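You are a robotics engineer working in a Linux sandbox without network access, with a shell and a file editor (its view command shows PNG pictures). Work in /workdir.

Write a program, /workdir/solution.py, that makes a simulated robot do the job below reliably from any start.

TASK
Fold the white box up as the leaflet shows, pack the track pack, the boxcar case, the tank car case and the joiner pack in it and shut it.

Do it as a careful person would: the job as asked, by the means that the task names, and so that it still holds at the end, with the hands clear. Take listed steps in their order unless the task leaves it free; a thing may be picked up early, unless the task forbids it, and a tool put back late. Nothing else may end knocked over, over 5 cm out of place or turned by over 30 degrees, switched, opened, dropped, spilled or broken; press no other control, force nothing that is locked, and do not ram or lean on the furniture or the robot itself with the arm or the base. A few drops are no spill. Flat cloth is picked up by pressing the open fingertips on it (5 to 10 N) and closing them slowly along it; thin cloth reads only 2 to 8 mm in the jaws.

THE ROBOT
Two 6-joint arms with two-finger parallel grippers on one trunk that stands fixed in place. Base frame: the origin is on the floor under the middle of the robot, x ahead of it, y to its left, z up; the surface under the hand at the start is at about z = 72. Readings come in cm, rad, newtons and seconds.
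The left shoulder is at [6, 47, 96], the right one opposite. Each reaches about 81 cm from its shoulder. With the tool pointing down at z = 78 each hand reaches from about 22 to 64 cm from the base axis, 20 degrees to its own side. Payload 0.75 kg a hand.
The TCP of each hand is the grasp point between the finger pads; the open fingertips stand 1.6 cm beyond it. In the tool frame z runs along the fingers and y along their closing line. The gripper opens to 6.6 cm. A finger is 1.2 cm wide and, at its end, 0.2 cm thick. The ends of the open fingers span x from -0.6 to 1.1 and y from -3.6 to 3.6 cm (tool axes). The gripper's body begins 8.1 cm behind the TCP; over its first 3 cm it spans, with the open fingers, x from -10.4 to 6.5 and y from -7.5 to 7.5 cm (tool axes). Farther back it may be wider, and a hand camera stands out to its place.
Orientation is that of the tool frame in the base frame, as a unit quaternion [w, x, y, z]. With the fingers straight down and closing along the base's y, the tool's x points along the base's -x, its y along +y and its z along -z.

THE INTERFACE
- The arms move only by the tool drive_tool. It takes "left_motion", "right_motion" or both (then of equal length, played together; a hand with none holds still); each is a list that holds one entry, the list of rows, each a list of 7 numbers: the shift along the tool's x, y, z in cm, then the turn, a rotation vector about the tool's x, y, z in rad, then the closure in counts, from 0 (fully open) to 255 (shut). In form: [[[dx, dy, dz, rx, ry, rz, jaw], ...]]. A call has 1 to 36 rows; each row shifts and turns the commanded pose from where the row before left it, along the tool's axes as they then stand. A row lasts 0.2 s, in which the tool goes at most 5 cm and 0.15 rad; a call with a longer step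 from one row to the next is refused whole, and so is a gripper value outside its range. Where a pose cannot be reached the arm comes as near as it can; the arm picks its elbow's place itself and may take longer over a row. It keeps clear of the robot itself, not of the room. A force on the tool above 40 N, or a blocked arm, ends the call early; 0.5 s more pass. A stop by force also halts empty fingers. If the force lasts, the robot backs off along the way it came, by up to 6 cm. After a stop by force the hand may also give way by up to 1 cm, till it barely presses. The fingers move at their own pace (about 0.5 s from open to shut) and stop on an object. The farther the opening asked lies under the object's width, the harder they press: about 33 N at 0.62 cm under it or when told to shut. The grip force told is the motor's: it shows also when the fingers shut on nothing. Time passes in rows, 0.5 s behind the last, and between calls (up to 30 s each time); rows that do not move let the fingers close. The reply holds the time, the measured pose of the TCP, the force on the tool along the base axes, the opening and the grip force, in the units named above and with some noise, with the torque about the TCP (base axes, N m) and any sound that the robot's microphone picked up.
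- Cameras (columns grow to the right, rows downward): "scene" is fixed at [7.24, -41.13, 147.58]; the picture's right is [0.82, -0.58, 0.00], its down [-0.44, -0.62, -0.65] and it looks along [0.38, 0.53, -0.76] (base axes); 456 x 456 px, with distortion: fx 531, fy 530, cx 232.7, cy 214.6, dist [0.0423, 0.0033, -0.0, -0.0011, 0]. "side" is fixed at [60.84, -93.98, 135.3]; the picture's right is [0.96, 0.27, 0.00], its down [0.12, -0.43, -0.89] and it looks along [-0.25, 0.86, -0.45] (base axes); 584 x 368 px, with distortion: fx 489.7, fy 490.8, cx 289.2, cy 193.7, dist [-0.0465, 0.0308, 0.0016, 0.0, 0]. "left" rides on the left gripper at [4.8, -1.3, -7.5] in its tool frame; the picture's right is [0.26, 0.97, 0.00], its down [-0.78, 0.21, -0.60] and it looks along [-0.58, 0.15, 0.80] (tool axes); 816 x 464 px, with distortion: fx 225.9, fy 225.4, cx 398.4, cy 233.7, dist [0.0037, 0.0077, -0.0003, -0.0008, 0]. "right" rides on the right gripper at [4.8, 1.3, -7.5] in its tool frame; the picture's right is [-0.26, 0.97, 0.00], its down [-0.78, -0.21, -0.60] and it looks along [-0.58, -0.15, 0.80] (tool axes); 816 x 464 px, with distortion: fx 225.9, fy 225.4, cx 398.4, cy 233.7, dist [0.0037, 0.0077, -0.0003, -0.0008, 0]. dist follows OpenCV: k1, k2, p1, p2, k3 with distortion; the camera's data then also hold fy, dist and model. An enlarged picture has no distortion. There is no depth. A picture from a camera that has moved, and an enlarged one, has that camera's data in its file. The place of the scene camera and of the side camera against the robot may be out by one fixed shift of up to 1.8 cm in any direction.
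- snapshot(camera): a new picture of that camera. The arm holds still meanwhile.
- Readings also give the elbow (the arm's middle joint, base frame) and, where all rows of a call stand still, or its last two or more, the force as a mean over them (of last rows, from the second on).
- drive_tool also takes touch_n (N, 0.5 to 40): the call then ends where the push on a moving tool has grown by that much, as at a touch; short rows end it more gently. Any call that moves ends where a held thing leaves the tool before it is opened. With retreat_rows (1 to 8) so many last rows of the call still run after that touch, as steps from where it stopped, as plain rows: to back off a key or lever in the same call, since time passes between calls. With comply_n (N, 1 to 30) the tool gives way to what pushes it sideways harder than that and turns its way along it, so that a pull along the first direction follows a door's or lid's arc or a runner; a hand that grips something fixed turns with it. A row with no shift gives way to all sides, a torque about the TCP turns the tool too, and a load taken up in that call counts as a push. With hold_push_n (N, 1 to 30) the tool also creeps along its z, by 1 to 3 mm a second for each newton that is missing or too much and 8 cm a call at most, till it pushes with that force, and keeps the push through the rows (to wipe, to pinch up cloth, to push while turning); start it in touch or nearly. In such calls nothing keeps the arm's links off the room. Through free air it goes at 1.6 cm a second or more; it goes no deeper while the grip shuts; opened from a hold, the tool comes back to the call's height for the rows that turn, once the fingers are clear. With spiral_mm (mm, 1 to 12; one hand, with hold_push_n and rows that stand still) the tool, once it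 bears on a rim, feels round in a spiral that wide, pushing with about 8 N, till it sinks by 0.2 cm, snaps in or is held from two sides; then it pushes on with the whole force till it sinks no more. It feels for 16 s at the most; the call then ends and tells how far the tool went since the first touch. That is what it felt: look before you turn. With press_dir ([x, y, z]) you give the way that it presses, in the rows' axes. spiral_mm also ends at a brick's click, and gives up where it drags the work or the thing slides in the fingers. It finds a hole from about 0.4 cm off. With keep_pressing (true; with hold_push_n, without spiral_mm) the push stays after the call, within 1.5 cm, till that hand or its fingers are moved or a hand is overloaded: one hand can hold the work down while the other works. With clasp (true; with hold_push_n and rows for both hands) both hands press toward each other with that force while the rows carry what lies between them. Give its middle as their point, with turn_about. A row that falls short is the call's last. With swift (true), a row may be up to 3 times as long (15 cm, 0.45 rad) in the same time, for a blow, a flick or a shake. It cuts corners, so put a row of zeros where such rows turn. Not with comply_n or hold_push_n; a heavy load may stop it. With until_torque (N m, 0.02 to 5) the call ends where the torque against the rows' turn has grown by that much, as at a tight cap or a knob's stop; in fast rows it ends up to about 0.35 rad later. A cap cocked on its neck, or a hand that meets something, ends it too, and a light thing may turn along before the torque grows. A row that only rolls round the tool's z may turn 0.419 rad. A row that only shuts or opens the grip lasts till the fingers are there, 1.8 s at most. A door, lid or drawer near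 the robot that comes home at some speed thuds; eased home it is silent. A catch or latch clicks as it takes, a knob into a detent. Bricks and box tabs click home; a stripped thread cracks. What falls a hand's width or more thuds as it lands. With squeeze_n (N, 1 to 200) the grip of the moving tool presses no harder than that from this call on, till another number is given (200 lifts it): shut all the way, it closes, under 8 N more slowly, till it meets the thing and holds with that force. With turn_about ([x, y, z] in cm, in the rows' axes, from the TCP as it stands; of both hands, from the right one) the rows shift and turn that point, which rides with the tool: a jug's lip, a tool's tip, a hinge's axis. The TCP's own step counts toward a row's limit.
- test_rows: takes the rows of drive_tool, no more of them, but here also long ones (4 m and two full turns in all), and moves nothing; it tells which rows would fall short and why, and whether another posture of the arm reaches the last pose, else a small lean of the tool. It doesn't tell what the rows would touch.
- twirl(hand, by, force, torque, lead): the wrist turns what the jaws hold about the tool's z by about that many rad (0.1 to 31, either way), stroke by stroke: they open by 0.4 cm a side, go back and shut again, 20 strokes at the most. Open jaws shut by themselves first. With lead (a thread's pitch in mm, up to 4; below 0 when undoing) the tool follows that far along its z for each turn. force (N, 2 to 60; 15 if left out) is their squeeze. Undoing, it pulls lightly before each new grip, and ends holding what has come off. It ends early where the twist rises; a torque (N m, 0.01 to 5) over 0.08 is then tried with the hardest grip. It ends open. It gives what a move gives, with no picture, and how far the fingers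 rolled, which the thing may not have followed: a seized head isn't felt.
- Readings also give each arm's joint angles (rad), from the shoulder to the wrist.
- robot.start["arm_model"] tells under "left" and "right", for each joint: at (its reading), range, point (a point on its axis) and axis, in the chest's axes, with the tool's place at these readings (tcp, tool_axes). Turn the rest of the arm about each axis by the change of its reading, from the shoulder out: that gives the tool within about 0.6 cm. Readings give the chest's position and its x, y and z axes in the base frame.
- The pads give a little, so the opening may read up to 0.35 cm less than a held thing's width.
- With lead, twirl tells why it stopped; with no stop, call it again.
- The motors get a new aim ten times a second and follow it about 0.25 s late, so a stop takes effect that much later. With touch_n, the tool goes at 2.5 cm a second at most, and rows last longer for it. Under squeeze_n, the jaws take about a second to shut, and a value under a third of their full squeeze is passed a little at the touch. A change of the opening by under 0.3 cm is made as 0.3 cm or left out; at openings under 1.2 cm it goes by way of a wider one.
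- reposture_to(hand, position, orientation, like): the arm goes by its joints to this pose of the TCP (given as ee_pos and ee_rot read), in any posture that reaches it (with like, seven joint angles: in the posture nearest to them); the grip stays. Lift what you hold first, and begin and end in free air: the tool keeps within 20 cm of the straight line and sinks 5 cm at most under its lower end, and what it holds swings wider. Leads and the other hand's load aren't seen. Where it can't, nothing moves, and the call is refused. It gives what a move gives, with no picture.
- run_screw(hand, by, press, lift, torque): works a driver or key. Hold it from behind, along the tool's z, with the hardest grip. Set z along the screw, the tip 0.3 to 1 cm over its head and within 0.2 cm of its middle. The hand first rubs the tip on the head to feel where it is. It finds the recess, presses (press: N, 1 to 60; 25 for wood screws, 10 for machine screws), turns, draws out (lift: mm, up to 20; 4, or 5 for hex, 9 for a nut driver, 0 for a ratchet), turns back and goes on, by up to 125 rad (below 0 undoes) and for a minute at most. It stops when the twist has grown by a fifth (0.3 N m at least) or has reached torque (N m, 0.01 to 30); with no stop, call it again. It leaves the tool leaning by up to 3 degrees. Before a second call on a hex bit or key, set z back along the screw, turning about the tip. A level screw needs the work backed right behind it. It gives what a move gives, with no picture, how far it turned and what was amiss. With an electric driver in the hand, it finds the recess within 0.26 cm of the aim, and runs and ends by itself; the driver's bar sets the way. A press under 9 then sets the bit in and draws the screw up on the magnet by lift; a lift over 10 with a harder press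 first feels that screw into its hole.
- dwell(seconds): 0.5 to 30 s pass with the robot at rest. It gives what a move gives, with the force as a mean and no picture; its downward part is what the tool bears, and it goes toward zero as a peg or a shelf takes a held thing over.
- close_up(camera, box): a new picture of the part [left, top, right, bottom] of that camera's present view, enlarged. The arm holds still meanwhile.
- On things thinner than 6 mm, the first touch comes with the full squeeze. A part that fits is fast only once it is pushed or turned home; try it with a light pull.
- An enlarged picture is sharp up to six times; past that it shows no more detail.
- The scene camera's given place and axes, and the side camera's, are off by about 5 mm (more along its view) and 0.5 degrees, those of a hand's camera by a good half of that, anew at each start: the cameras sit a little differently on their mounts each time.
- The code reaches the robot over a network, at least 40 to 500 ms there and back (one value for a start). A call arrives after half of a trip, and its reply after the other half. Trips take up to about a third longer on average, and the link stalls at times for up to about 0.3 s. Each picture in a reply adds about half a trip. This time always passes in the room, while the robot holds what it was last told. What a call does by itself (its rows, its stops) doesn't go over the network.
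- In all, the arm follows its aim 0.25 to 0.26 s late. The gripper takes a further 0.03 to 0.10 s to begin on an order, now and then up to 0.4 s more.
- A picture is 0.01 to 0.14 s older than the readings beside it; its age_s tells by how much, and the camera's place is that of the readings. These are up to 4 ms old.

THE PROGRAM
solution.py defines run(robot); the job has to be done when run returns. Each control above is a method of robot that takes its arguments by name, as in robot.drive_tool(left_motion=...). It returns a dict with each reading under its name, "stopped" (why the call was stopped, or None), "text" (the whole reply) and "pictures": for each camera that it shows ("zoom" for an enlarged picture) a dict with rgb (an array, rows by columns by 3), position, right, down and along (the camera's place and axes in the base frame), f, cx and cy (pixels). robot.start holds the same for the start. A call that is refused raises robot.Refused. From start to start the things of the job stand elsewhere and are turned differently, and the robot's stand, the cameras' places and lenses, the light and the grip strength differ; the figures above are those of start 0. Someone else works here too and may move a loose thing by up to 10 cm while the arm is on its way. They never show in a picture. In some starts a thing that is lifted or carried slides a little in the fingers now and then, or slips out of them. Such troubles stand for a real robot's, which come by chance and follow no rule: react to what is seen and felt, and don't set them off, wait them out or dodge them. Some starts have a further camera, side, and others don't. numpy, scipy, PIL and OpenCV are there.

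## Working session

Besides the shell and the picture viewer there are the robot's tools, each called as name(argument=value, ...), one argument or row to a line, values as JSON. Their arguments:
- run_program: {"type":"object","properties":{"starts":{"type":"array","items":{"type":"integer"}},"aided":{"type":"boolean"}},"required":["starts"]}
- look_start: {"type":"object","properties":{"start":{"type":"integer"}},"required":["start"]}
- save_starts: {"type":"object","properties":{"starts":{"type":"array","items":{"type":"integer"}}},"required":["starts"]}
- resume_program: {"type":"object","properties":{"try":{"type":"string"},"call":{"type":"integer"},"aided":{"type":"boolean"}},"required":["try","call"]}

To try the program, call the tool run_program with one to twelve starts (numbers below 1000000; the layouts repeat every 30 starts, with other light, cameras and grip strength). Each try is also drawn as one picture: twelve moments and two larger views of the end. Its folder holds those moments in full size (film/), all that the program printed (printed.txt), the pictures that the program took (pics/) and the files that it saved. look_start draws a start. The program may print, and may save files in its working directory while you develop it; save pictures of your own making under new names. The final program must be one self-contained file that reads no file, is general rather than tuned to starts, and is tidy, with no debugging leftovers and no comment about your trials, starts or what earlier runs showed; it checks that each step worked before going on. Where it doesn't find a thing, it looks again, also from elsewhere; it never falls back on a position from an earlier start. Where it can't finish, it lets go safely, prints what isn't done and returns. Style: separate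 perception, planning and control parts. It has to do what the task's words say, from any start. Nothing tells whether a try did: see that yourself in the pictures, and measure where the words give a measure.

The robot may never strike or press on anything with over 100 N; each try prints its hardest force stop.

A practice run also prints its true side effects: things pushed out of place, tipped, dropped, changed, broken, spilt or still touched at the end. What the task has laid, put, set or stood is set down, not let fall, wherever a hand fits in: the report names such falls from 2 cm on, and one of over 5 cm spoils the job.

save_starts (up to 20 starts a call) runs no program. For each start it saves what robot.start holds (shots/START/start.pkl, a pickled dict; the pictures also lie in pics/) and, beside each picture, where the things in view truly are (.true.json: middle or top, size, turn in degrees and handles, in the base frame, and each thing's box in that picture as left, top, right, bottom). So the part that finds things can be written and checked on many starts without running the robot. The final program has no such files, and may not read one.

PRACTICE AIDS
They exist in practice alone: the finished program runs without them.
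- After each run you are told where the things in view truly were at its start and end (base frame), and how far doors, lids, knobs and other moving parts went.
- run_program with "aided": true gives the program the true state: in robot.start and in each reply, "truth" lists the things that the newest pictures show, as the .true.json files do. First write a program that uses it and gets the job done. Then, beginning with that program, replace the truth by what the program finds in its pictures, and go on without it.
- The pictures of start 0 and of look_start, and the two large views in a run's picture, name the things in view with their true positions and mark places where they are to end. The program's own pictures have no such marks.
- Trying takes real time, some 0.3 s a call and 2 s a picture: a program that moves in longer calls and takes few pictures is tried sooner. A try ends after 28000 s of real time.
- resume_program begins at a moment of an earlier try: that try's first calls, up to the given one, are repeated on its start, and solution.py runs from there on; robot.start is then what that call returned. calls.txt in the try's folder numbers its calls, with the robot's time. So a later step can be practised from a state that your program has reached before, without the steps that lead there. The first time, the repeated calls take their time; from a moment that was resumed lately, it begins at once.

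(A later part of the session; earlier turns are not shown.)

run_program(
  starts=[15,45],
  aided=true,
)

```text
start 15: the program ran to its end; ended at 368 s after 232 calls; force stops 6, the hardest at 52 N; side effects: none; picture: runs/048_start15/film.png
truly, at the start (base frame, cm): white box middle [36.1, 13.2, 72.1], turned 12.0 degrees; track pack middle [42.5, -18.4, 73.5], turned -91.0 degrees; white box inside top [36.1, 13.4, 72.2], turned 12.0 degrees; boxcar case middle [28.5, -17.6, 73.6], turned -90.0 degrees; tank car case middle [35.5, -18.0, 73.6], turned -97.0 degrees; joiner pack middle [49.4, -18.8, 73.6], turned -99.0 degrees; packing board middle [39.0, -18.2, 72.3], turned -93.0 degrees; white box front wall middle [38.4, 2.4, 72.1], turned to -0.0 degrees (shut 90.0, open 0.0); white box left side middle [24.6, 10.9, 72.1], turned to -0.0 degrees (shut 90.0, open 0.0); white box wall top middle [38.9, -0.4, 72.1], turned to -0.0 degrees (shut 90.0, open 0.0); white box left front ear middle [26.9, 0.0, 72.1], turned to -0.0 degrees (shut 90.0, open 0.0); white box back wall middle [33.8, 24.1, 72.1], turned to -0.0 degrees (shut 90.0, open 0.0); white box right side middle [47.6, 15.6, 72.1], turned to -0.0 degrees (shut 90.0, open 0.0); white box inner wall middle [39.5, -3.1, 72.1], turned to 0.0 degrees (shut 90.0, open 0.0); white box left back ear middle [22.4, 21.6, 72.1], turned to 0.0 degrees (shut 90.0, open 0.0); white box right front ear middle [49.8, 4.7, 72.1], turned to -0.0 degrees (shut 90.0, open 0.0)
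truly, at the end (base frame, cm): white box middle [42.5, 17.1, 72.1], turned 11.0 degrees; track pack middle [42.5, -18.4, 73.5], turned -91.0 degrees; white box inside top [42.5, 17.2, 72.2], turned 11.0 degrees; boxcar case middle [28.5, -17.6, 73.6], turned -90.0 degrees; tank car case middle [35.5, -18.0, 73.6], turned -97.0 degrees; joiner pack middle [49.4, -18.8, 73.6], turned -99.0 degrees; white box left lid wing middle [27.7, 36.8, 72.4], turned to 9.6 degrees (shut 90.0, open 0.0); white box lid middle [38.4, 38.5, 72.1], turned to 0.2 degrees (shut 90.0, open 0.0); white box left back ear middle [28.9, 25.7, 72.2], turned to 0.1 degrees (shut 90.0, open 0.0); white box lid flap middle [36.4, 48.6, 72.1], turned to 1.1 degrees (shut 90.0, open 0.0); white box back wall middle [40.4, 28.0, 72.1], turned to -0.3 degrees (shut 90.0, open 0.0); white box right lid wing middle [48.9, 40.9, 72.2], turned to 2.9 degrees (shut 90.0, open 0.0); white box left side middle [31.0, 14.9, 72.1], turned to 0.7 degrees (shut 90.0, open 0.0); packing board middle [39.0, -18.2, 72.3], turned -93.0 degrees; white box right back ear middle [51.9, 30.1, 72.1], turned to 0.1 degrees (shut 90.0, open 0.0); white box right side middle [54.0, 19.3, 72.1], turned to 0.1 degrees (shut 90.0, open 0.0)
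truly, parts that move: white box front wall turns from 90 (shut) to 0 (open) degrees: -0 at the start, -0 to 0.3 on the way, 0.1 at the end; white box left side turns from 90 (shut) to 0 (open) degrees: -0 at the start, -0 to 11.7 on the way, 0.7 at the end; white box wall top turns from 90 (shut) to 0 (open) degrees: -0 at the start, -0.1 to -0 on the way, -0 at the end; white box left front ear turns from 90 (shut) to 0 (open) degrees: -0 at the start, -0 to 0.1 on the way, 0.1 at the end; white box back wall turns from 90 (shut) to 0 (open) degrees: -0 at the start, -0.4 to 0.2 on the way, -0.3 at the end; white box right side turns from 90 (shut) to 0 (open) degrees: -0 at the start, -0 to 10.6 on the way, 0.1 at the end; white box inner wall turns from 90 (shut) to 0 (open) degrees: 0 at the start, 0 to 0 on the way, 0 at the end; white box left back ear turns from 90 (shut) to 0 (open) degrees: 0 at the start, 0 to 0.2 on the way, 0.1 at the end
its limit at 41 N (the readings are from after the stop); th #93
catch left side lands 1 gap 0.72 roll -1.0 -1.3 Te -0.24 end [-0.47  5.41  0.4 ] w 5.88 7.0 Fz 4.4
  ==> top 1.3 rest 1.3 [(4.74, 0.0)]
UNSEEN lid flap
catch lid flap lands 1 gap 0.55 roll -1.3 -1.3 Te -0.47 end [-1.31  4.52  0.42] w 5.83 5.6 Fz 21.4
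  ==> top 12.6 rest 0.2 [(5.83, 5.4), (5.8, 9.0), (5.78, 9.3)]
STOP stopped in row 9 (left hand): the force on the tool passed its limit at 43 N (the readings are from after the stop); the #120
catch lid flap lands 1 gap 0.65 roll -1.2 -1.2 Te -0.52 end [-1.34  4.48 -0.59] w 5.82 4.4 Fz 4.6
  ==> top 1.3 rest 1.3 [(4.19, 0.0)]
STOP stopped in row 3 (left hand): the force on the tool passed its limit at 40 N (the readings are from after the stop); the #129
catch lid flap lands 1 gap 0.62 roll -1.4 -1.4 Te 0.01 end [-0.47  3.69  0.77] w 4.16 0.2 Fz 2.0
  ==> top 1.3 rest 1.3 []
catch right lid wing lands 3 gap 0.18 roll -1.9 -1.8 Te -0.17 end [-1.65  4.48  0.27] w 6.13 4.5 Fz 13.8
  ==> top 12.3 rest 0.3 [(6.12, 4.6), (6.1, 8.9), (6.06, 9.2)]
catch right lid wing lands 1 gap 0.41 roll -1.5 -1.5 Te -0.57 end [-1.5   4.42  0.23] w 5.92 5.8 Fz 14.0
  ==> top 12.7 rest 0.3 [(5.92, 5.8), (5.9, 5.2), (5.86, 8.2)]
catch right lid wing lands 1 gap 0.37 roll -1.3 -1.3 Te -0.54 end [-1.64  4.38  0.63] w 6.02 4.0 Fz 13.4
  ==> top 2.6 rest 2.9 [(6.02, 3.8), (5.99, 9.0), (5.96, 8.4), (5.17, 0.0), (4.1, 0.1)]
  TEXT left hand out of reach, approached as far as the arm can: row 2 (row 2: the arm would meet the robot's body; short by 0.3 cm and 0.0 rad)
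STOP short #190
catch left lid wing lands 3 gap 0.73 roll -1.0 -1.7 Te 0.06 end [-0.11  4.09  0.48] w 4.2 0.4 Fz 8.4
  TEXT left hand out of reach, approached as far as the arm can: row 4 (row 4: the arm would meet the robot's body; short by 0.5 cm and 0.0 rad)
STOP short #195
  ==> top 0.4 rest 0.3 []
STOP stopped in row 3 (left hand): the force on the tool passed its limit at 52 N (the readings are from after the stop); the #201
catch left lid wing lands 3 gap 0.87 roll -1.1 -1.1 Te -0.66 end [-0.83  4.51  0.8 ] w 5.34 6.6 Fz 29.1
  ==> top 12.1 rest 0.4 [(5.34, 6.3), (5.32, 9.2), (5.3, 8.6)]
STOP stopped in row 3 (left hand): the force on the tool passed its limit at 42 N (the readings are from after the stop); the #218
catch left lid wing lands 3 gap 0.68 roll -1.1 -1.1 Te -0.53 end [-0.91  4.54  0.73] w 5.45 4.6 Fz 29.0
  ==> top 27.6 rest 9.6 [(5.45, 4.2), (5.42, 8.7), (5.41, 8.7), (5.36, 9.9), (5.29, 9.6)]

start 45: the program ran to its end; ended at 340 s after 213 calls; force stops 3, the hardest at 44 N; side effects: none; picture: runs/048_start45/film.png
truly, at the start (base frame, cm): white box middle [36.1, 13.2, 72.1], turned 12.0 degrees; track pack middle [42.5, -18.4, 73.5], turned -91.0 degrees; white box inside top [36.1, 13.4, 72.2], turned 12.0 degrees; boxcar case middle [28.5, -17.6, 73.6], turned -90.0 degrees; tank car case middle [35.5, -18.0, 73.6], turned -97.0 degrees; joiner pack middle [49.4, -18.8, 73.6], turned -99.0 degrees; packing board middle [39.0, -18.2, 72.3], turned -93.0 degrees; white box front wall middle [38.4, 2.4, 72.1], turned to -0.0 degrees (shut 90.0, open 0.0); white box inner wall middle [39.5, -3.1, 72.1], turned to 0.0 degrees (shut 90.0, open 0.0); white box left side middle [24.6, 10.9, 72.1], turned to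 -0.0 degrees (shut 90.0, open 0.0); white box wall top middle [38.9, -0.4, 72.1], turned to -0.0 degrees (shut 90.0, open 0.0); white box left front ear middle [26.9, 0.0, 72.1], turned to -0.0 degrees (shut 90.0, open 0.0); white box right side middle [47.6, 15.6, 72.1], turned to -0.0 degrees (shut 90.0, open 0.0); white box back wall middle [33.8, 24.1, 72.1], turned to -0.0 degrees (shut 90.0, open 0.0); white box right front ear middle [49.8, 4.7, 72.1], turned to -0.0 degrees (shut 90.0, open 0.0); white box left back ear middle [22.4, 21.6, 72.1], turned to 0.0 degrees (shut 90.0, open 0.0)
truly, at the end (base frame, cm): white box middle [41.7, 17.8, 72.1], turned 14.0 degrees; track pack middle [42.5, -18.4, 73.5], turned -91.0 degrees; white box inside top [41.6, 17.9, 72.2], turned 14.0 degrees; boxcar case middle [28.5, -17.6, 73.6], turned -90.0 degrees; tank car case middle [35.5, -18.0, 73.6], turned -97.0 degrees; joiner pack middle [49.4, -18.8, 73.6], turned -99.0 degrees; white box left lid wing middle [26.0, 36.8, 72.1], turned to 0.2 degrees (shut 90.0, open 0.0); white box lid middle [36.6, 39.0, 72.1], turned to 0.0 degrees (shut 90.0, open 0.0); white box left back ear middle [27.8, 25.8, 72.5], turned to 0.1 degrees (shut 90.0, open 0.0); white box lid flap middle [34.1, 49.0, 72.1], turned to 1.1 degrees (shut 90.0, open 0.0); white box back wall middle [39.1, 28.6, 72.1], turned to -0.0 degrees (shut 90.0, open 0.0); white box right lid wing middle [46.9, 41.9, 72.4], turned to 9.8 degrees (shut 90.0, open 0.0); white box left side middle [30.3, 15.1, 72.5], turned to 9.5 degrees (shut 90.0, open 0.0); packing board middle [39.0, -18.2, 72.3], turned -93.0 degrees; white box right back ear middle [50.4, 31.2, 72.4], turned to -0.0 degrees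 (shut 90.0, open 0.0); white box right side middle [53.0, 20.5, 72.4], turned to 7.4 degrees (shut 90.0, open 0.0)
truly, parts that move: white box front wall turns from 90 (shut) to 0 (open) degrees: -0 at the start, -0 to 0.2 on the way, 0 at the end; white box inner wall turns from 90 (shut) to 0 (open) degrees: 0 at the start, 0 to 0 on the way, 0 at the end; white box left side turns from 90 (shut) to 0 (open) degrees: -0 at the start, -0 to 27.8 on the way, 9.5 at the end; white box wall top turns from 90 (shut) to 0 (open) degrees: -0 at the start, -0.1 to -0 on the way, -0 at the end; white box left front ear turns from 90 (shut) to 0 (open) degrees: -0 at the start, -0 to 0.2 on the way, 0.2 at the end; white box right side turns from 90 (shut) to 0 (open) degrees: -0 at the start, -0 to 23.7 on the way, 7.4 at the end; white box back wall turns from 90 (shut) to 0 (open) degrees: -0 at the start, -0.2 to 0.2 on the way, -0 at the end; white box right front ear turns from 90 (shut) to 0 (open) degrees: -0 at the start, -0 to 0.3 on the way, 0.3 at the end
ap 0.37 roll -1.4 -1.4 Te -0.61 end [-1.59  4.55  0.16] w 6.14 6.2 Fz 15.9
  ==> top 13.5 rest 0.4 [(6.12, 5.5), (6.1, 10.0), (6.06, 9.8)]
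catch right lid wing lands 1 gap 0.58 roll -1.0 -1.5 Te -0.24 end [-1.26  4.55  0.29] w 5.81 6.2 Fz 11.5
  ==> top 27.8 rest 9.8 [(5.81, 5.9), (5.79, 5.9), (5.76, 9.0), (5.72, 9.1), (5.34, 6.9)]
  TEXT left hand out of reach, approached as far as the arm can: row 12 (row 12: the arm would meet the robot's body; short by 2.4 cm and 0.0 rad)
STOP short #189
  TEXT left hand out of reach, approached as far as the arm can: row 1 (row 1: the arm would meet the robot's body; short by 0.5 cm and 0.0 rad)
STOP short #190
  TEXT left hand out of reach, approached as far as the arm can: row 3 (row 3: the arm would meet the robot's body; short by 1.3 cm and 0.0 rad)
STOP short #193
catch left lid wing lands 1 gap 0.41 roll -0.9 -1.5 Te 0.08 end [-0.36  3.99 -1.29] w 4.35 0.2 Fz 3.4
  TEXT left hand out of reach, approached as far as the arm can: row 1 (row 1: the arm would meet the robot's body; short by 2.9 cm and 0.017 rad)
STOP short #195
  ==> top 0.7 rest 0.7 []
  TEXT left hand out of reach, approached as far as the arm can: row 6 (row 6: the arm would meet the robot's body; short by 2.5 cm and 0.0 rad)
STOP short #198
  TEXT left hand out of reach, approached as far as the arm can: row 1 (row 1: the arm would meet the robot's body; short by 0.5 cm and 0.0 rad)
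STOP short #199
catch left lid wing lands 1 gap 0.57 roll -1.1 -1.1 Te -0.08 end [-0.29  3.85  0.39] w 4.14 0.2 Fz 14.2
  TEXT left hand out of reach, approached as far as the arm can: row 1 (row 1: the arm would meet the robot's body; short by 0.3 cm and 0.0 rad)
STOP short #203
  ==> top 0.1 rest 0.1 []
  TEXT left hand out of reach, approached as far as the arm can: row 1 (row 1: the arm would meet the robot's body; short by 0.4 cm and 0.017 rad)
STOP short #206
  TEXT left hand out of reach, approached as far as the arm can: row 2 (row 2: the arm would meet the robot's body; short by 0.5 cm and 0.017 rad)
STOP short #207
  TEXT left hand out of reach, approached as far as the arm can: row 1 (row 1: the arm would meet the robot's body; short by 0.5 cm and 0.035 rad)
STOP short #208
  TEXT left hand out of reach, approached as far as the arm can: row 1 (row 1: the arm would meet the robot's body; short by 0.4 cm and 0.07 rad)
STOP short #209
catch left lid wing lands 1 gap 0.48 roll 0.2 0.2 Te -0.10 end [-0.86  3.34  0.29] w 4.2 0.1 Fz 3.6
  ==> top 0.2 rest 0.2 []
```

```bash
cd /workdir; ls; ls dev tools
```

```text
dev
pics
runs
shots
solution.py
start0
tools
dev:
a1.py
a10.py
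a11.py
a12.py
a13.py
a2.py
a3.py
a4.py
a5.py
a6.py
a7.py
a8.py
a9.py
box0.py
e1.py
e10.py
e11.py
e12.py
e13.py
e14.py
e15.py
e16.py
e17.py
e18.py
e19.py
e2.py
e20.py
e21.py
e22.py
e23.py
e24.py
e25.py
e26.py
e27.py
e28.py
e29.py
e3.py
e30.py
e31.py
e4.py
e5.py
e6.py
e7.py
e8.py
e9.py
err15.pkl
err6.pkl
fit0.py
k3.py
kin0.py
lib0.py
lib1.py
lib2.py
m3.py
mk.sh
model15.py
p3.py

tools:
ang.py
catches.py
last.sh
mock.py
mont.py
rd.py
top.py
truth.py
```

```bash
cd /workdir; cat dev/k3.py; cat dev/m3.py
```

```text
import numpy as np, cv2, pickle, time
from scipy import ndimage
from scipy.optimize import least_squares
from scipy.spatial.transform import Rotation
np.set_printoptions(precision=2,suppress=True,linewidth=200)
X,Y,Z=np.eye(3)
TABLE=72.0
TIP=1.6
OPEN=6.59
def turn(axis,deg): return rotation(np.radians(deg)*np.asarray(axis,float))
def rotation(v): return cv2.Rodrigues(np.asarray(v,float))[0]
def rotvec(R): return Rotation.from_matrix(R).as_rotvec()
def unit(v): return np.asarray(v,float)/np.linalg.norm(v)
def wrap(a): return (a+np.pi)%(2*np.pi)-np.pi
class Kinematics:
    """Waist, shoulder, elbow and a spherical wrist; poses are those of the point between the fingertips."""
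    JOINTS=[0,1,3,4,5,6]
    def __init__(s,model,chest):
        at,pts=np.array(model['at'])[s.JOINTS],np.array(model['point'])[s.JOINTS]+chest
        s.range=np.array(model['range'])[s.JOINTS]
        s.shoulder=pts[1]; s.sign=np.sign(model['axis'][0][2])
        upper=pts[2]-pts[1]
        s.upper,s.fore=np.linalg.norm(upper),np.linalg.norm(pts[4]-pts[2])
        s.hand=np.linalg.norm(np.array(model['tcp'])+chest-pts[4])+TIP
        s.crook=np.arccos(upper[2]/s.upper)-at[1]
    def chain(s,q):
        A=rotation(Z*s.sign*q[0]); B=A@rotation(Y*(q[1]+q[2])); C=B@rotation(Z*s.sign*q[3]); R=C@rotation(Y*q[4])@rotation(Z*s.sign*q[5])
        elbow=s.shoulder+s.upper*(A@rotation(Y*(q[1]+s.crook)))[:,2]; wrist=elbow+s.fore*B[:,2]
        pts=np.array([s.shoulder,s.shoulder,elbow,wrist,wrist,wrist])
        axes=np.array([s.sign*Z,A[:,1],A[:,1],s.sign*B[:,2],C[:,1],s.sign*R[:,2]])
        return wrist+s.hand*R[:,2],R,pts,axes
    def forward(s,q): return s.chain(q)[:2]
    def inverse(s,p,R):
        d=p-s.hand*R[:,2]-s.shoulder; r=np.linalg.norm(d)
        if not 5<r<s.upper+s.fore: return None
        az,down=np.arctan2(d[1],d[0]),np.arccos(d[2]/r)
        up=down-np.arccos((r*r+s.upper**2-s.fore**2)/(2*r*s.upper)); fo=down+np.arccos((r*r+s.fore**2-s.upper**2)/(2*r*s.fore))
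        W=(rotation(Z*az)@rotation(Y*fo)).T@R
        return np.array([s.sign*az,up-s.crook,fo-up+s.crook,s.sign*np.arctan2(W[1,2],W[0,2]),np.arccos(np.clip(W[2,2],-1,1)),s.sign*np.arctan2(W[2,1],-W[2,0])])
    def margin(s,q): return -1.0 if q is None else min((q-s.range[:,0]).min(),(s.range[:,1]-q).min(),q[2]-s.crook-0.15,q[4]-0.1)
import re
# ---- box model
def mirror(poly): return [(-u,v) for u,v in poly]
def both(half): return half+mirror(half)[::-1]
WING=[(8.8,14.1),(9.8,14.4),(10.7,15.0),(12.0,16.5),(13.45,19.0),(13.45,27.85),(8.95,29.6),(8.8,29.6)]
FEAR=[(9.37,-8.22),(14.2,-8.22),(14.2,-12.3),(13.2,-14.3),(9.37,-14.3)]
BEAR=[(9.37,8.22),(14.2,8.22),(14.2,12.0),(13.2,13.9),(9.37,13.9)]
SIDE=[(9.1,-8.22),(14.35,-8.22),(14.35,8.22),(9.1,8.22)]
PANELS={
 'floor':(None,(0,0),(1,0),both([(9.1,-8.45),(9.1,8.45)])),
 'right side':('floor',(9.1,0),(1,0),SIDE),
 'left side':('floor',(-9.1,0),(-1,0),mirror(SIDE)),
 'right front ear':('right side',(11.8,-8.22),(0,-1),FEAR),
 'left front ear':('left side',(-11.8,-8.22),(0,-1),mirror(FEAR)),
 'right back ear':('right side',(11.8,8.22),(0,1),BEAR),
 'left back ear':('left side',(-11.8,8.22),(0,1),mirror(BEAR)),
 'front wall':('floor',(0,-8.45),(0,-1),both([(9.22,-8.45),(9.22,-13.65)])),
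 'wall top':('front wall',(0,-13.65),(0,-1),both([(8.93,-13.65),(8.93,-14.13)])),
 'inner wall':('wall top',(0,-14.13),(0,-1),both([(8.9,-14.13),(8.6,-19.28),(6.8,-19.28),(6.6,-19.47),(3.5,-19.47),(3.3,-19.28)])),
 'back wall':('floor',(0,8.45),(0,1),both([(9.22,8.45),(9.22,13.69)])),
 'lid':('back wall',(0,13.69),(0,1),both([(8.8,13.69),(8.8,30.0)])),
 'right lid wing':('lid',(8.8,23),(1,0),WING),
 'left lid wing':('lid',(-8.8,23),(-1,0),mirror(WING)),
 'lid flap':('lid',(0,30.0),(0,1),both([(8.55,30.0),(7.3,34.6)])),
}
MID=0.08
class Box:
    def __init__(s,x,y,yaw,angles=None):
        s.x,s.y,s.yaw=x,y,yaw; s.angles={**dict.fromkeys(PANELS,0.0),**(angles or {})}
    @property
    def R(s): return turn(Z,s.yaw)
    def at(s,u,v,z=0.0): return np.array([s.x,s.y,TABLE])+s.R@[u,v,z]
    def but(s,**k): return Box(s.x,s.y,s.yaw,{**s.angles,**{n.replace('_',' '):a for n,a in k.items()}})
    def frame(s,name):
        parent,pivot,out,_=PANELS[name]
        if parent is None: return s.R,s.at(0,0,MID)
        R,t=s.frame(parent); c=np.array([*pivot,0.0]); H=turn(np.cross([*out,0],Z),s.angles[name])
        return R@H,t+R@(c-H@c)
    def on(s,name,u,v,n=0.0):
        R,t=s.frame(name); return t+R@[u,v,n]
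# ---- control
FRIC=np.array([3,12,10,3,3,6])*1e-3
STIFF=np.array([80,270,240,30,80,20.])
CAL={15:{'left':[0.28,0.6,-0.62,-1.04,0.68,0.5],'right':[0.53,-0.45,1.01,0.6,-3.21,-1.81]},
     10:{'left':[1.75,0.59,-0.37,-4.76,-0.21,2.12],'right':[-0.6,-0.83,1.08,2.43,-0.77,0.94]}}
class Trouble(Exception): pass
def tool(closing,along=-Z):
    z=unit(along); y=unit(closing-z*(closing@z)); return np.stack([np.cross(y,z),y,z],1)
class Arm:
    def __init__(s,rig,name,offsets):
        s.rig,s.name=rig,name; s.kin=Kinematics(rig.reply['arm_model'][name],np.array([0,0,96.])); s.offsets=np.radians(offsets)
        s.w=OPEN; s.sync()
    def read(s):
        r=s.rig.reply; R=Rotation.from_quat(np.roll(r[s.name+'_ee_rot'],-1)).as_matrix()
        return np.array(r[s.name+'_ee_pos'])+TIP*R[:,2],R
    def joints(s):
        q=s.kin.inverse(*s.read()); told=np.array(s.rig.reply[s.name+'_joint angles'])[Kinematics.JOINTS]
        return (told if q is None or np.abs(q-told).max()>0.02 else q)+s.offsets
    def pose(s): return s.kin.forward(s.joints())
    @property
    def width(s): return s.rig.reply[s.name+'_grip_width']
    def sync(s):
        s.q=s.joints(); s.p,s.R=s.pose(); s.F=np.zeros(3); s.lead=np.zeros(6); s.bias=np.zeros(6); s.cmd=s.read()
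    def solve(s,p,R):
        q=s.kin.inverse(p,R)
        if q is None or s.kin.margin(q-s.offsets)<0: raise Trouble('%s hand cannot reach %s %s'%(s.name,p,q))
        return q
    def aim(s,q,F):
        p,R,pts,axes=s.kin.chain(q); up,fore,z=unit(pts[2]-pts[1]),unit(pts[3]-pts[2]),R[:,2]
        masses=np.array([0*z,18*up+6*fore+3*z,11*fore+z,7*z,6*z,0*z])
        sag=(np.cross(masses,-Z)*axes).sum(1)*1e-3; load=np.cross(axes,p-pts)@F/100/STIFF
        return s.kin.forward(q-s.offsets-sag+s.lead+s.bias+load)
    def row(s,q,F,w):
        s.lead=np.clip(s.lead+3*(q-s.q),-FRIC,FRIC); s.q=q
        return (*s.aim(q,F),w)
    def encode(s,aims):
        rows=[]
        for p,R,w in aims:
            p0,R0=s.cmd; s.cmd=p,R
            rows.append([*map(float,R0.T@(p-TIP*R[:,2]-p0+TIP*R0[:,2])),*map(float,rotvec(R0.T@R)),float(np.clip(255*(1-w/OPEN),0,255))])
        return [rows]
    def need(s,g,step,ang):
        if 'q' in g:
            dq=np.abs(g['q']-s.q); return max(dq[:3].sum()*60/step,dq.sum()/ang,0)
        return max(np.linalg.norm(g.get('p',s.p)-s.p)/step,np.linalg.norm(rotvec(s.R.T@g.get('R',s.R)))/ang,np.linalg.norm(g.get("F",s.F)-s.F)/10)
    def rows(s,g,n):
        q0,p0,R0,w0,F0=s.q,s.p,s.R,s.w,s.F
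        p,R=s.kin.forward(g['q']) if 'q' in g else (np.array(g.get('p',p0),float),g.get('R',R0))
        w,F,d=g.get('w',w0),np.array(g.get('F',F0),float),rotvec(R0.T@R)
        ts=np.arange(1,n+1)/n
        qs=[q0+(g['q']-q0)*t if 'q' in g else s.solve(p0+(p-p0)*t,R0@rotation(d*t)) for t in ts]
        if np.abs(np.diff([q0]+qs,axis=0)).max()>1: raise Trouble('wrist wraps')
        s.p,s.R,s.w,s.F=p,R,w,F
        return [s.row(q,F0+(F-F0)*t,w0+(w-w0)*t) for q,t in zip(qs,ts)]
    def go(s,*segs,**k): return s.rig.play([{s.name:g} for g in segs],**k)
    def to(s,p=None,R=None,w=None,F=None,**k): return s.go({n:v for n,v in dict(p=p,R=R,w=w,F=F).items() if v is not None},**k)
    def by(s,d,**k): return s.to(s.p+d,**k)
    def room(s,poses):
        qs=[s.kin.inverse(g['p'],g['R']) for g in poses]
        if any(q is None for q in qs) or (len(qs)>1 and np.abs(np.diff(qs,axis=0)).max()>2): return -1.0
        return min(s.kin.margin(q-s.offsets) for q in qs)
    def error(s): return s.pose()[0]-s.p
    def settle(s,n=2,tol=0.08):
        for i in range(n):
            if np.linalg.norm(s.error())<tol: break
            s.bias+=0.8*(s.q-s.joints()); s.go({},{})
    def travel(s,p,R,w=None,high=12):
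        """up, across by the joints, down"""
        z=TABLE+high; segs=[]; s.bias*=0
        if s.p[2]<z-0.5: segs.append(dict(p=np.r_[s.p[:2],z],F=np.zeros(3)))
        segs.append(dict(q=s.solve(np.r_[p[:2],max(z,p[2])],R),w=s.w if w is None else w))
        segs+=[dict(p=p,R=R),{},{},{}]
        return s.go(*segs,step=4,ang=0.13)
    def park(s): s.travel(np.array([34,28 if s.name=='left' else -24,TABLE+20.]),DOWN,high=16)
    def show(s,tag,box=None):
        p,R=s.pose(); d=p-s.p
        if box: p,d=box.R.T@(p-box.at(0,0)),box.R.T@d
        r=s.rig.reply; print(tag,s.name[0],p,'off',d,np.round(np.degrees(rotvec(R@s.R.T)),1),'F',r[s.name+'_force'],'w',s.width,r[s.name+'_finger_force'],'#%d'%len(s.rig.log))
class Rig:
    def __init__(s,robot,cal):
        s.robot=robot; s.reply=robot.start; s.log=[]; s.truth={}; s.note(robot.start)
        s.left,s.right=Arm(s,'left',cal['left']),Arm(s,'right',cal['right']); s.arms={'left':s.left,'right':s.right}
    def note(s,r):
        s.seen={t['name'].replace('white box ',''):t for t in r.get('truth') or []}; s.truth.update(s.seen)
    def call(s,name,**k):
        r=getattr(s.robot,name)(**k)
        if 't' in r: s.reply=r
        s.note(r)
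        s.log.append(dict(name=name,args=k,reply={a:b for a,b in r.items() if a!='pictures'},pics={c:{a:b for a,b in p.items() if a!='rgb'} for c,p in r.get('pictures',{}).items()}))
        return r
    def save(s): pickle.dump(s.log,open('log.pkl','wb'))
    def snap(s,c): return s.call('snapshot',camera=c)['pictures'][c]
    def wait(s,t): s.call('dwell',seconds=t)
    def split(s,rows):
        out={h:[] for h in rows}; last={h:s.arms[h].cmd for h in rows}
        for aims in zip(*rows.values()):
            moves={h:(p-last[h][0],rotvec(last[h][1].T@R),w) for h,(p,R,w) in zip(rows,aims)}
            n=max(int(max(np.linalg.norm(d)/4.6,np.linalg.norm(r)/0.145))+1 for d,r,_ in moves.values())
            for h,(d,r,w) in moves.items():
                out[h]+=[(last[h][0]+d*t/n,last[h][1]@rotation(r*t/n),w) for t in range(1,n+1)]; last[h]=out[h][-1][:2]
        return out
    def play(s,segs,step=3,ang=0.1,**k):
        hands=[h for h in s.arms if any(h in g for g in segs)]; rows={h:[] for h in hands}
        for g in segs:
            n=max(1,*(int(np.ceil(s.arms[h].need(g.get(h,{}),step,ang)-1e-6)) for h in hands))
            for h in hands: rows[h]+=s.arms[h].rows(g.get(h,{}),n)
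        i=0; s.lost=False; rows=s.split(rows)
        while i<len(rows[hands[0]]):
            r=s.call('drive_tool',**{h+'_motion':s.arms[h].encode(rows[h][i:i+36]) for h in hands},**k)
            for l in r['text'].split('\n'):
                if 'sound' in l or 'heard' in l or 'short' in l: print('  TEXT',l[:200])
            if 'out of reach' in r['text'] and not r['stopped']: r['stopped']='short'
            if not r['stopped']: i+=36; continue
            print('STOP',r['stopped'][:120],'#%d'%len(s.log))
            if 'left the tool' in r['stopped']:
                s.lost=True; i=min(i+int(re.search(r'row (\d+)',r['stopped'])[1]),len(rows[hands[0]])-1)
                for a in s.arms.values(): a.cmd=a.read()
                rows=s.split({h:rows[h][i:] for h in hands}); i=0
                continue
            for a in s.arms.values(): a.sync()
            return False
        return True
    def resume(s):
        for a in s.arms.values(): s.reset(a,a.p+2*Z,a.R); a.w=a.width
    def reset(s,arm,p,R):
        arm.F=np.zeros(3); arm.lead*=0; arm.bias*=0; arm.q=arm.solve(p,R); arm.p,arm.R=np.array(p,float),R; arm.cmd=c=arm.aim(arm.q,arm.F)
        s.call('reposture_to',hand=arm.name,position=[float(x) for x in c[0]-TIP*c[1][:,2]],orientation=[float(x) for x in np.roll(Rotation.from_matrix(c[1]).as_quat(),1)])
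    def look(s,tag=None,cam='scene',zoom=None):
        if zoom is None: s.snap(cam)
        else:
            c=s.robot.start['pictures'].get(cam) or s.snap(cam); u,v=project(c,zoom[0]); H,W=c['rgb'].shape[:2]; hv=zoom[1]; hu=hv*W/H
            u=np.clip(u,hu,W-hu); v=np.clip(v,hv,H-hv); s.call('close_up',camera=cam,box=[int(x) for x in(u-hu,v-hv,u+hu,v+hv)])
        t=s.truth['white box']; b=Box(*t['centre'][:2],t['yaw'],{k:v['now'] for k,v in s.truth.items() if 'now' in v})
        if tag: print('  LOOK',tag,t['centre'],t['yaw'],t.get('tilt'),{''.join(w[0] for w in k.split()):v['now'] for k,v in s.seen.items() if abs(v.get('now',0))>1.5},'#%d'%len(s.log))
        return b
def project(c,P):
    d=np.asarray(P,float)-c['position']; z=d@c['along']; x=d@c['right']/z; y=d@c['down']/z
    if 'dist' in c:
        k1,k2,p1,p2,k3=c['dist']; r2=x*x+y*y; g=1+r2*(k1+r2*(k2+r2*k3))
        x,y=x*g+2*p1*x*y+p2*(r2+2*x*x),y*g+p1*(r2+2*y*y)+2*p2*x*y
    return np.stack([c['cx']+c['f']*x,c['cy']+c.get('fy',c['f'])*y],-1)
DOWN=np.diag([-1.,1,-1])
```

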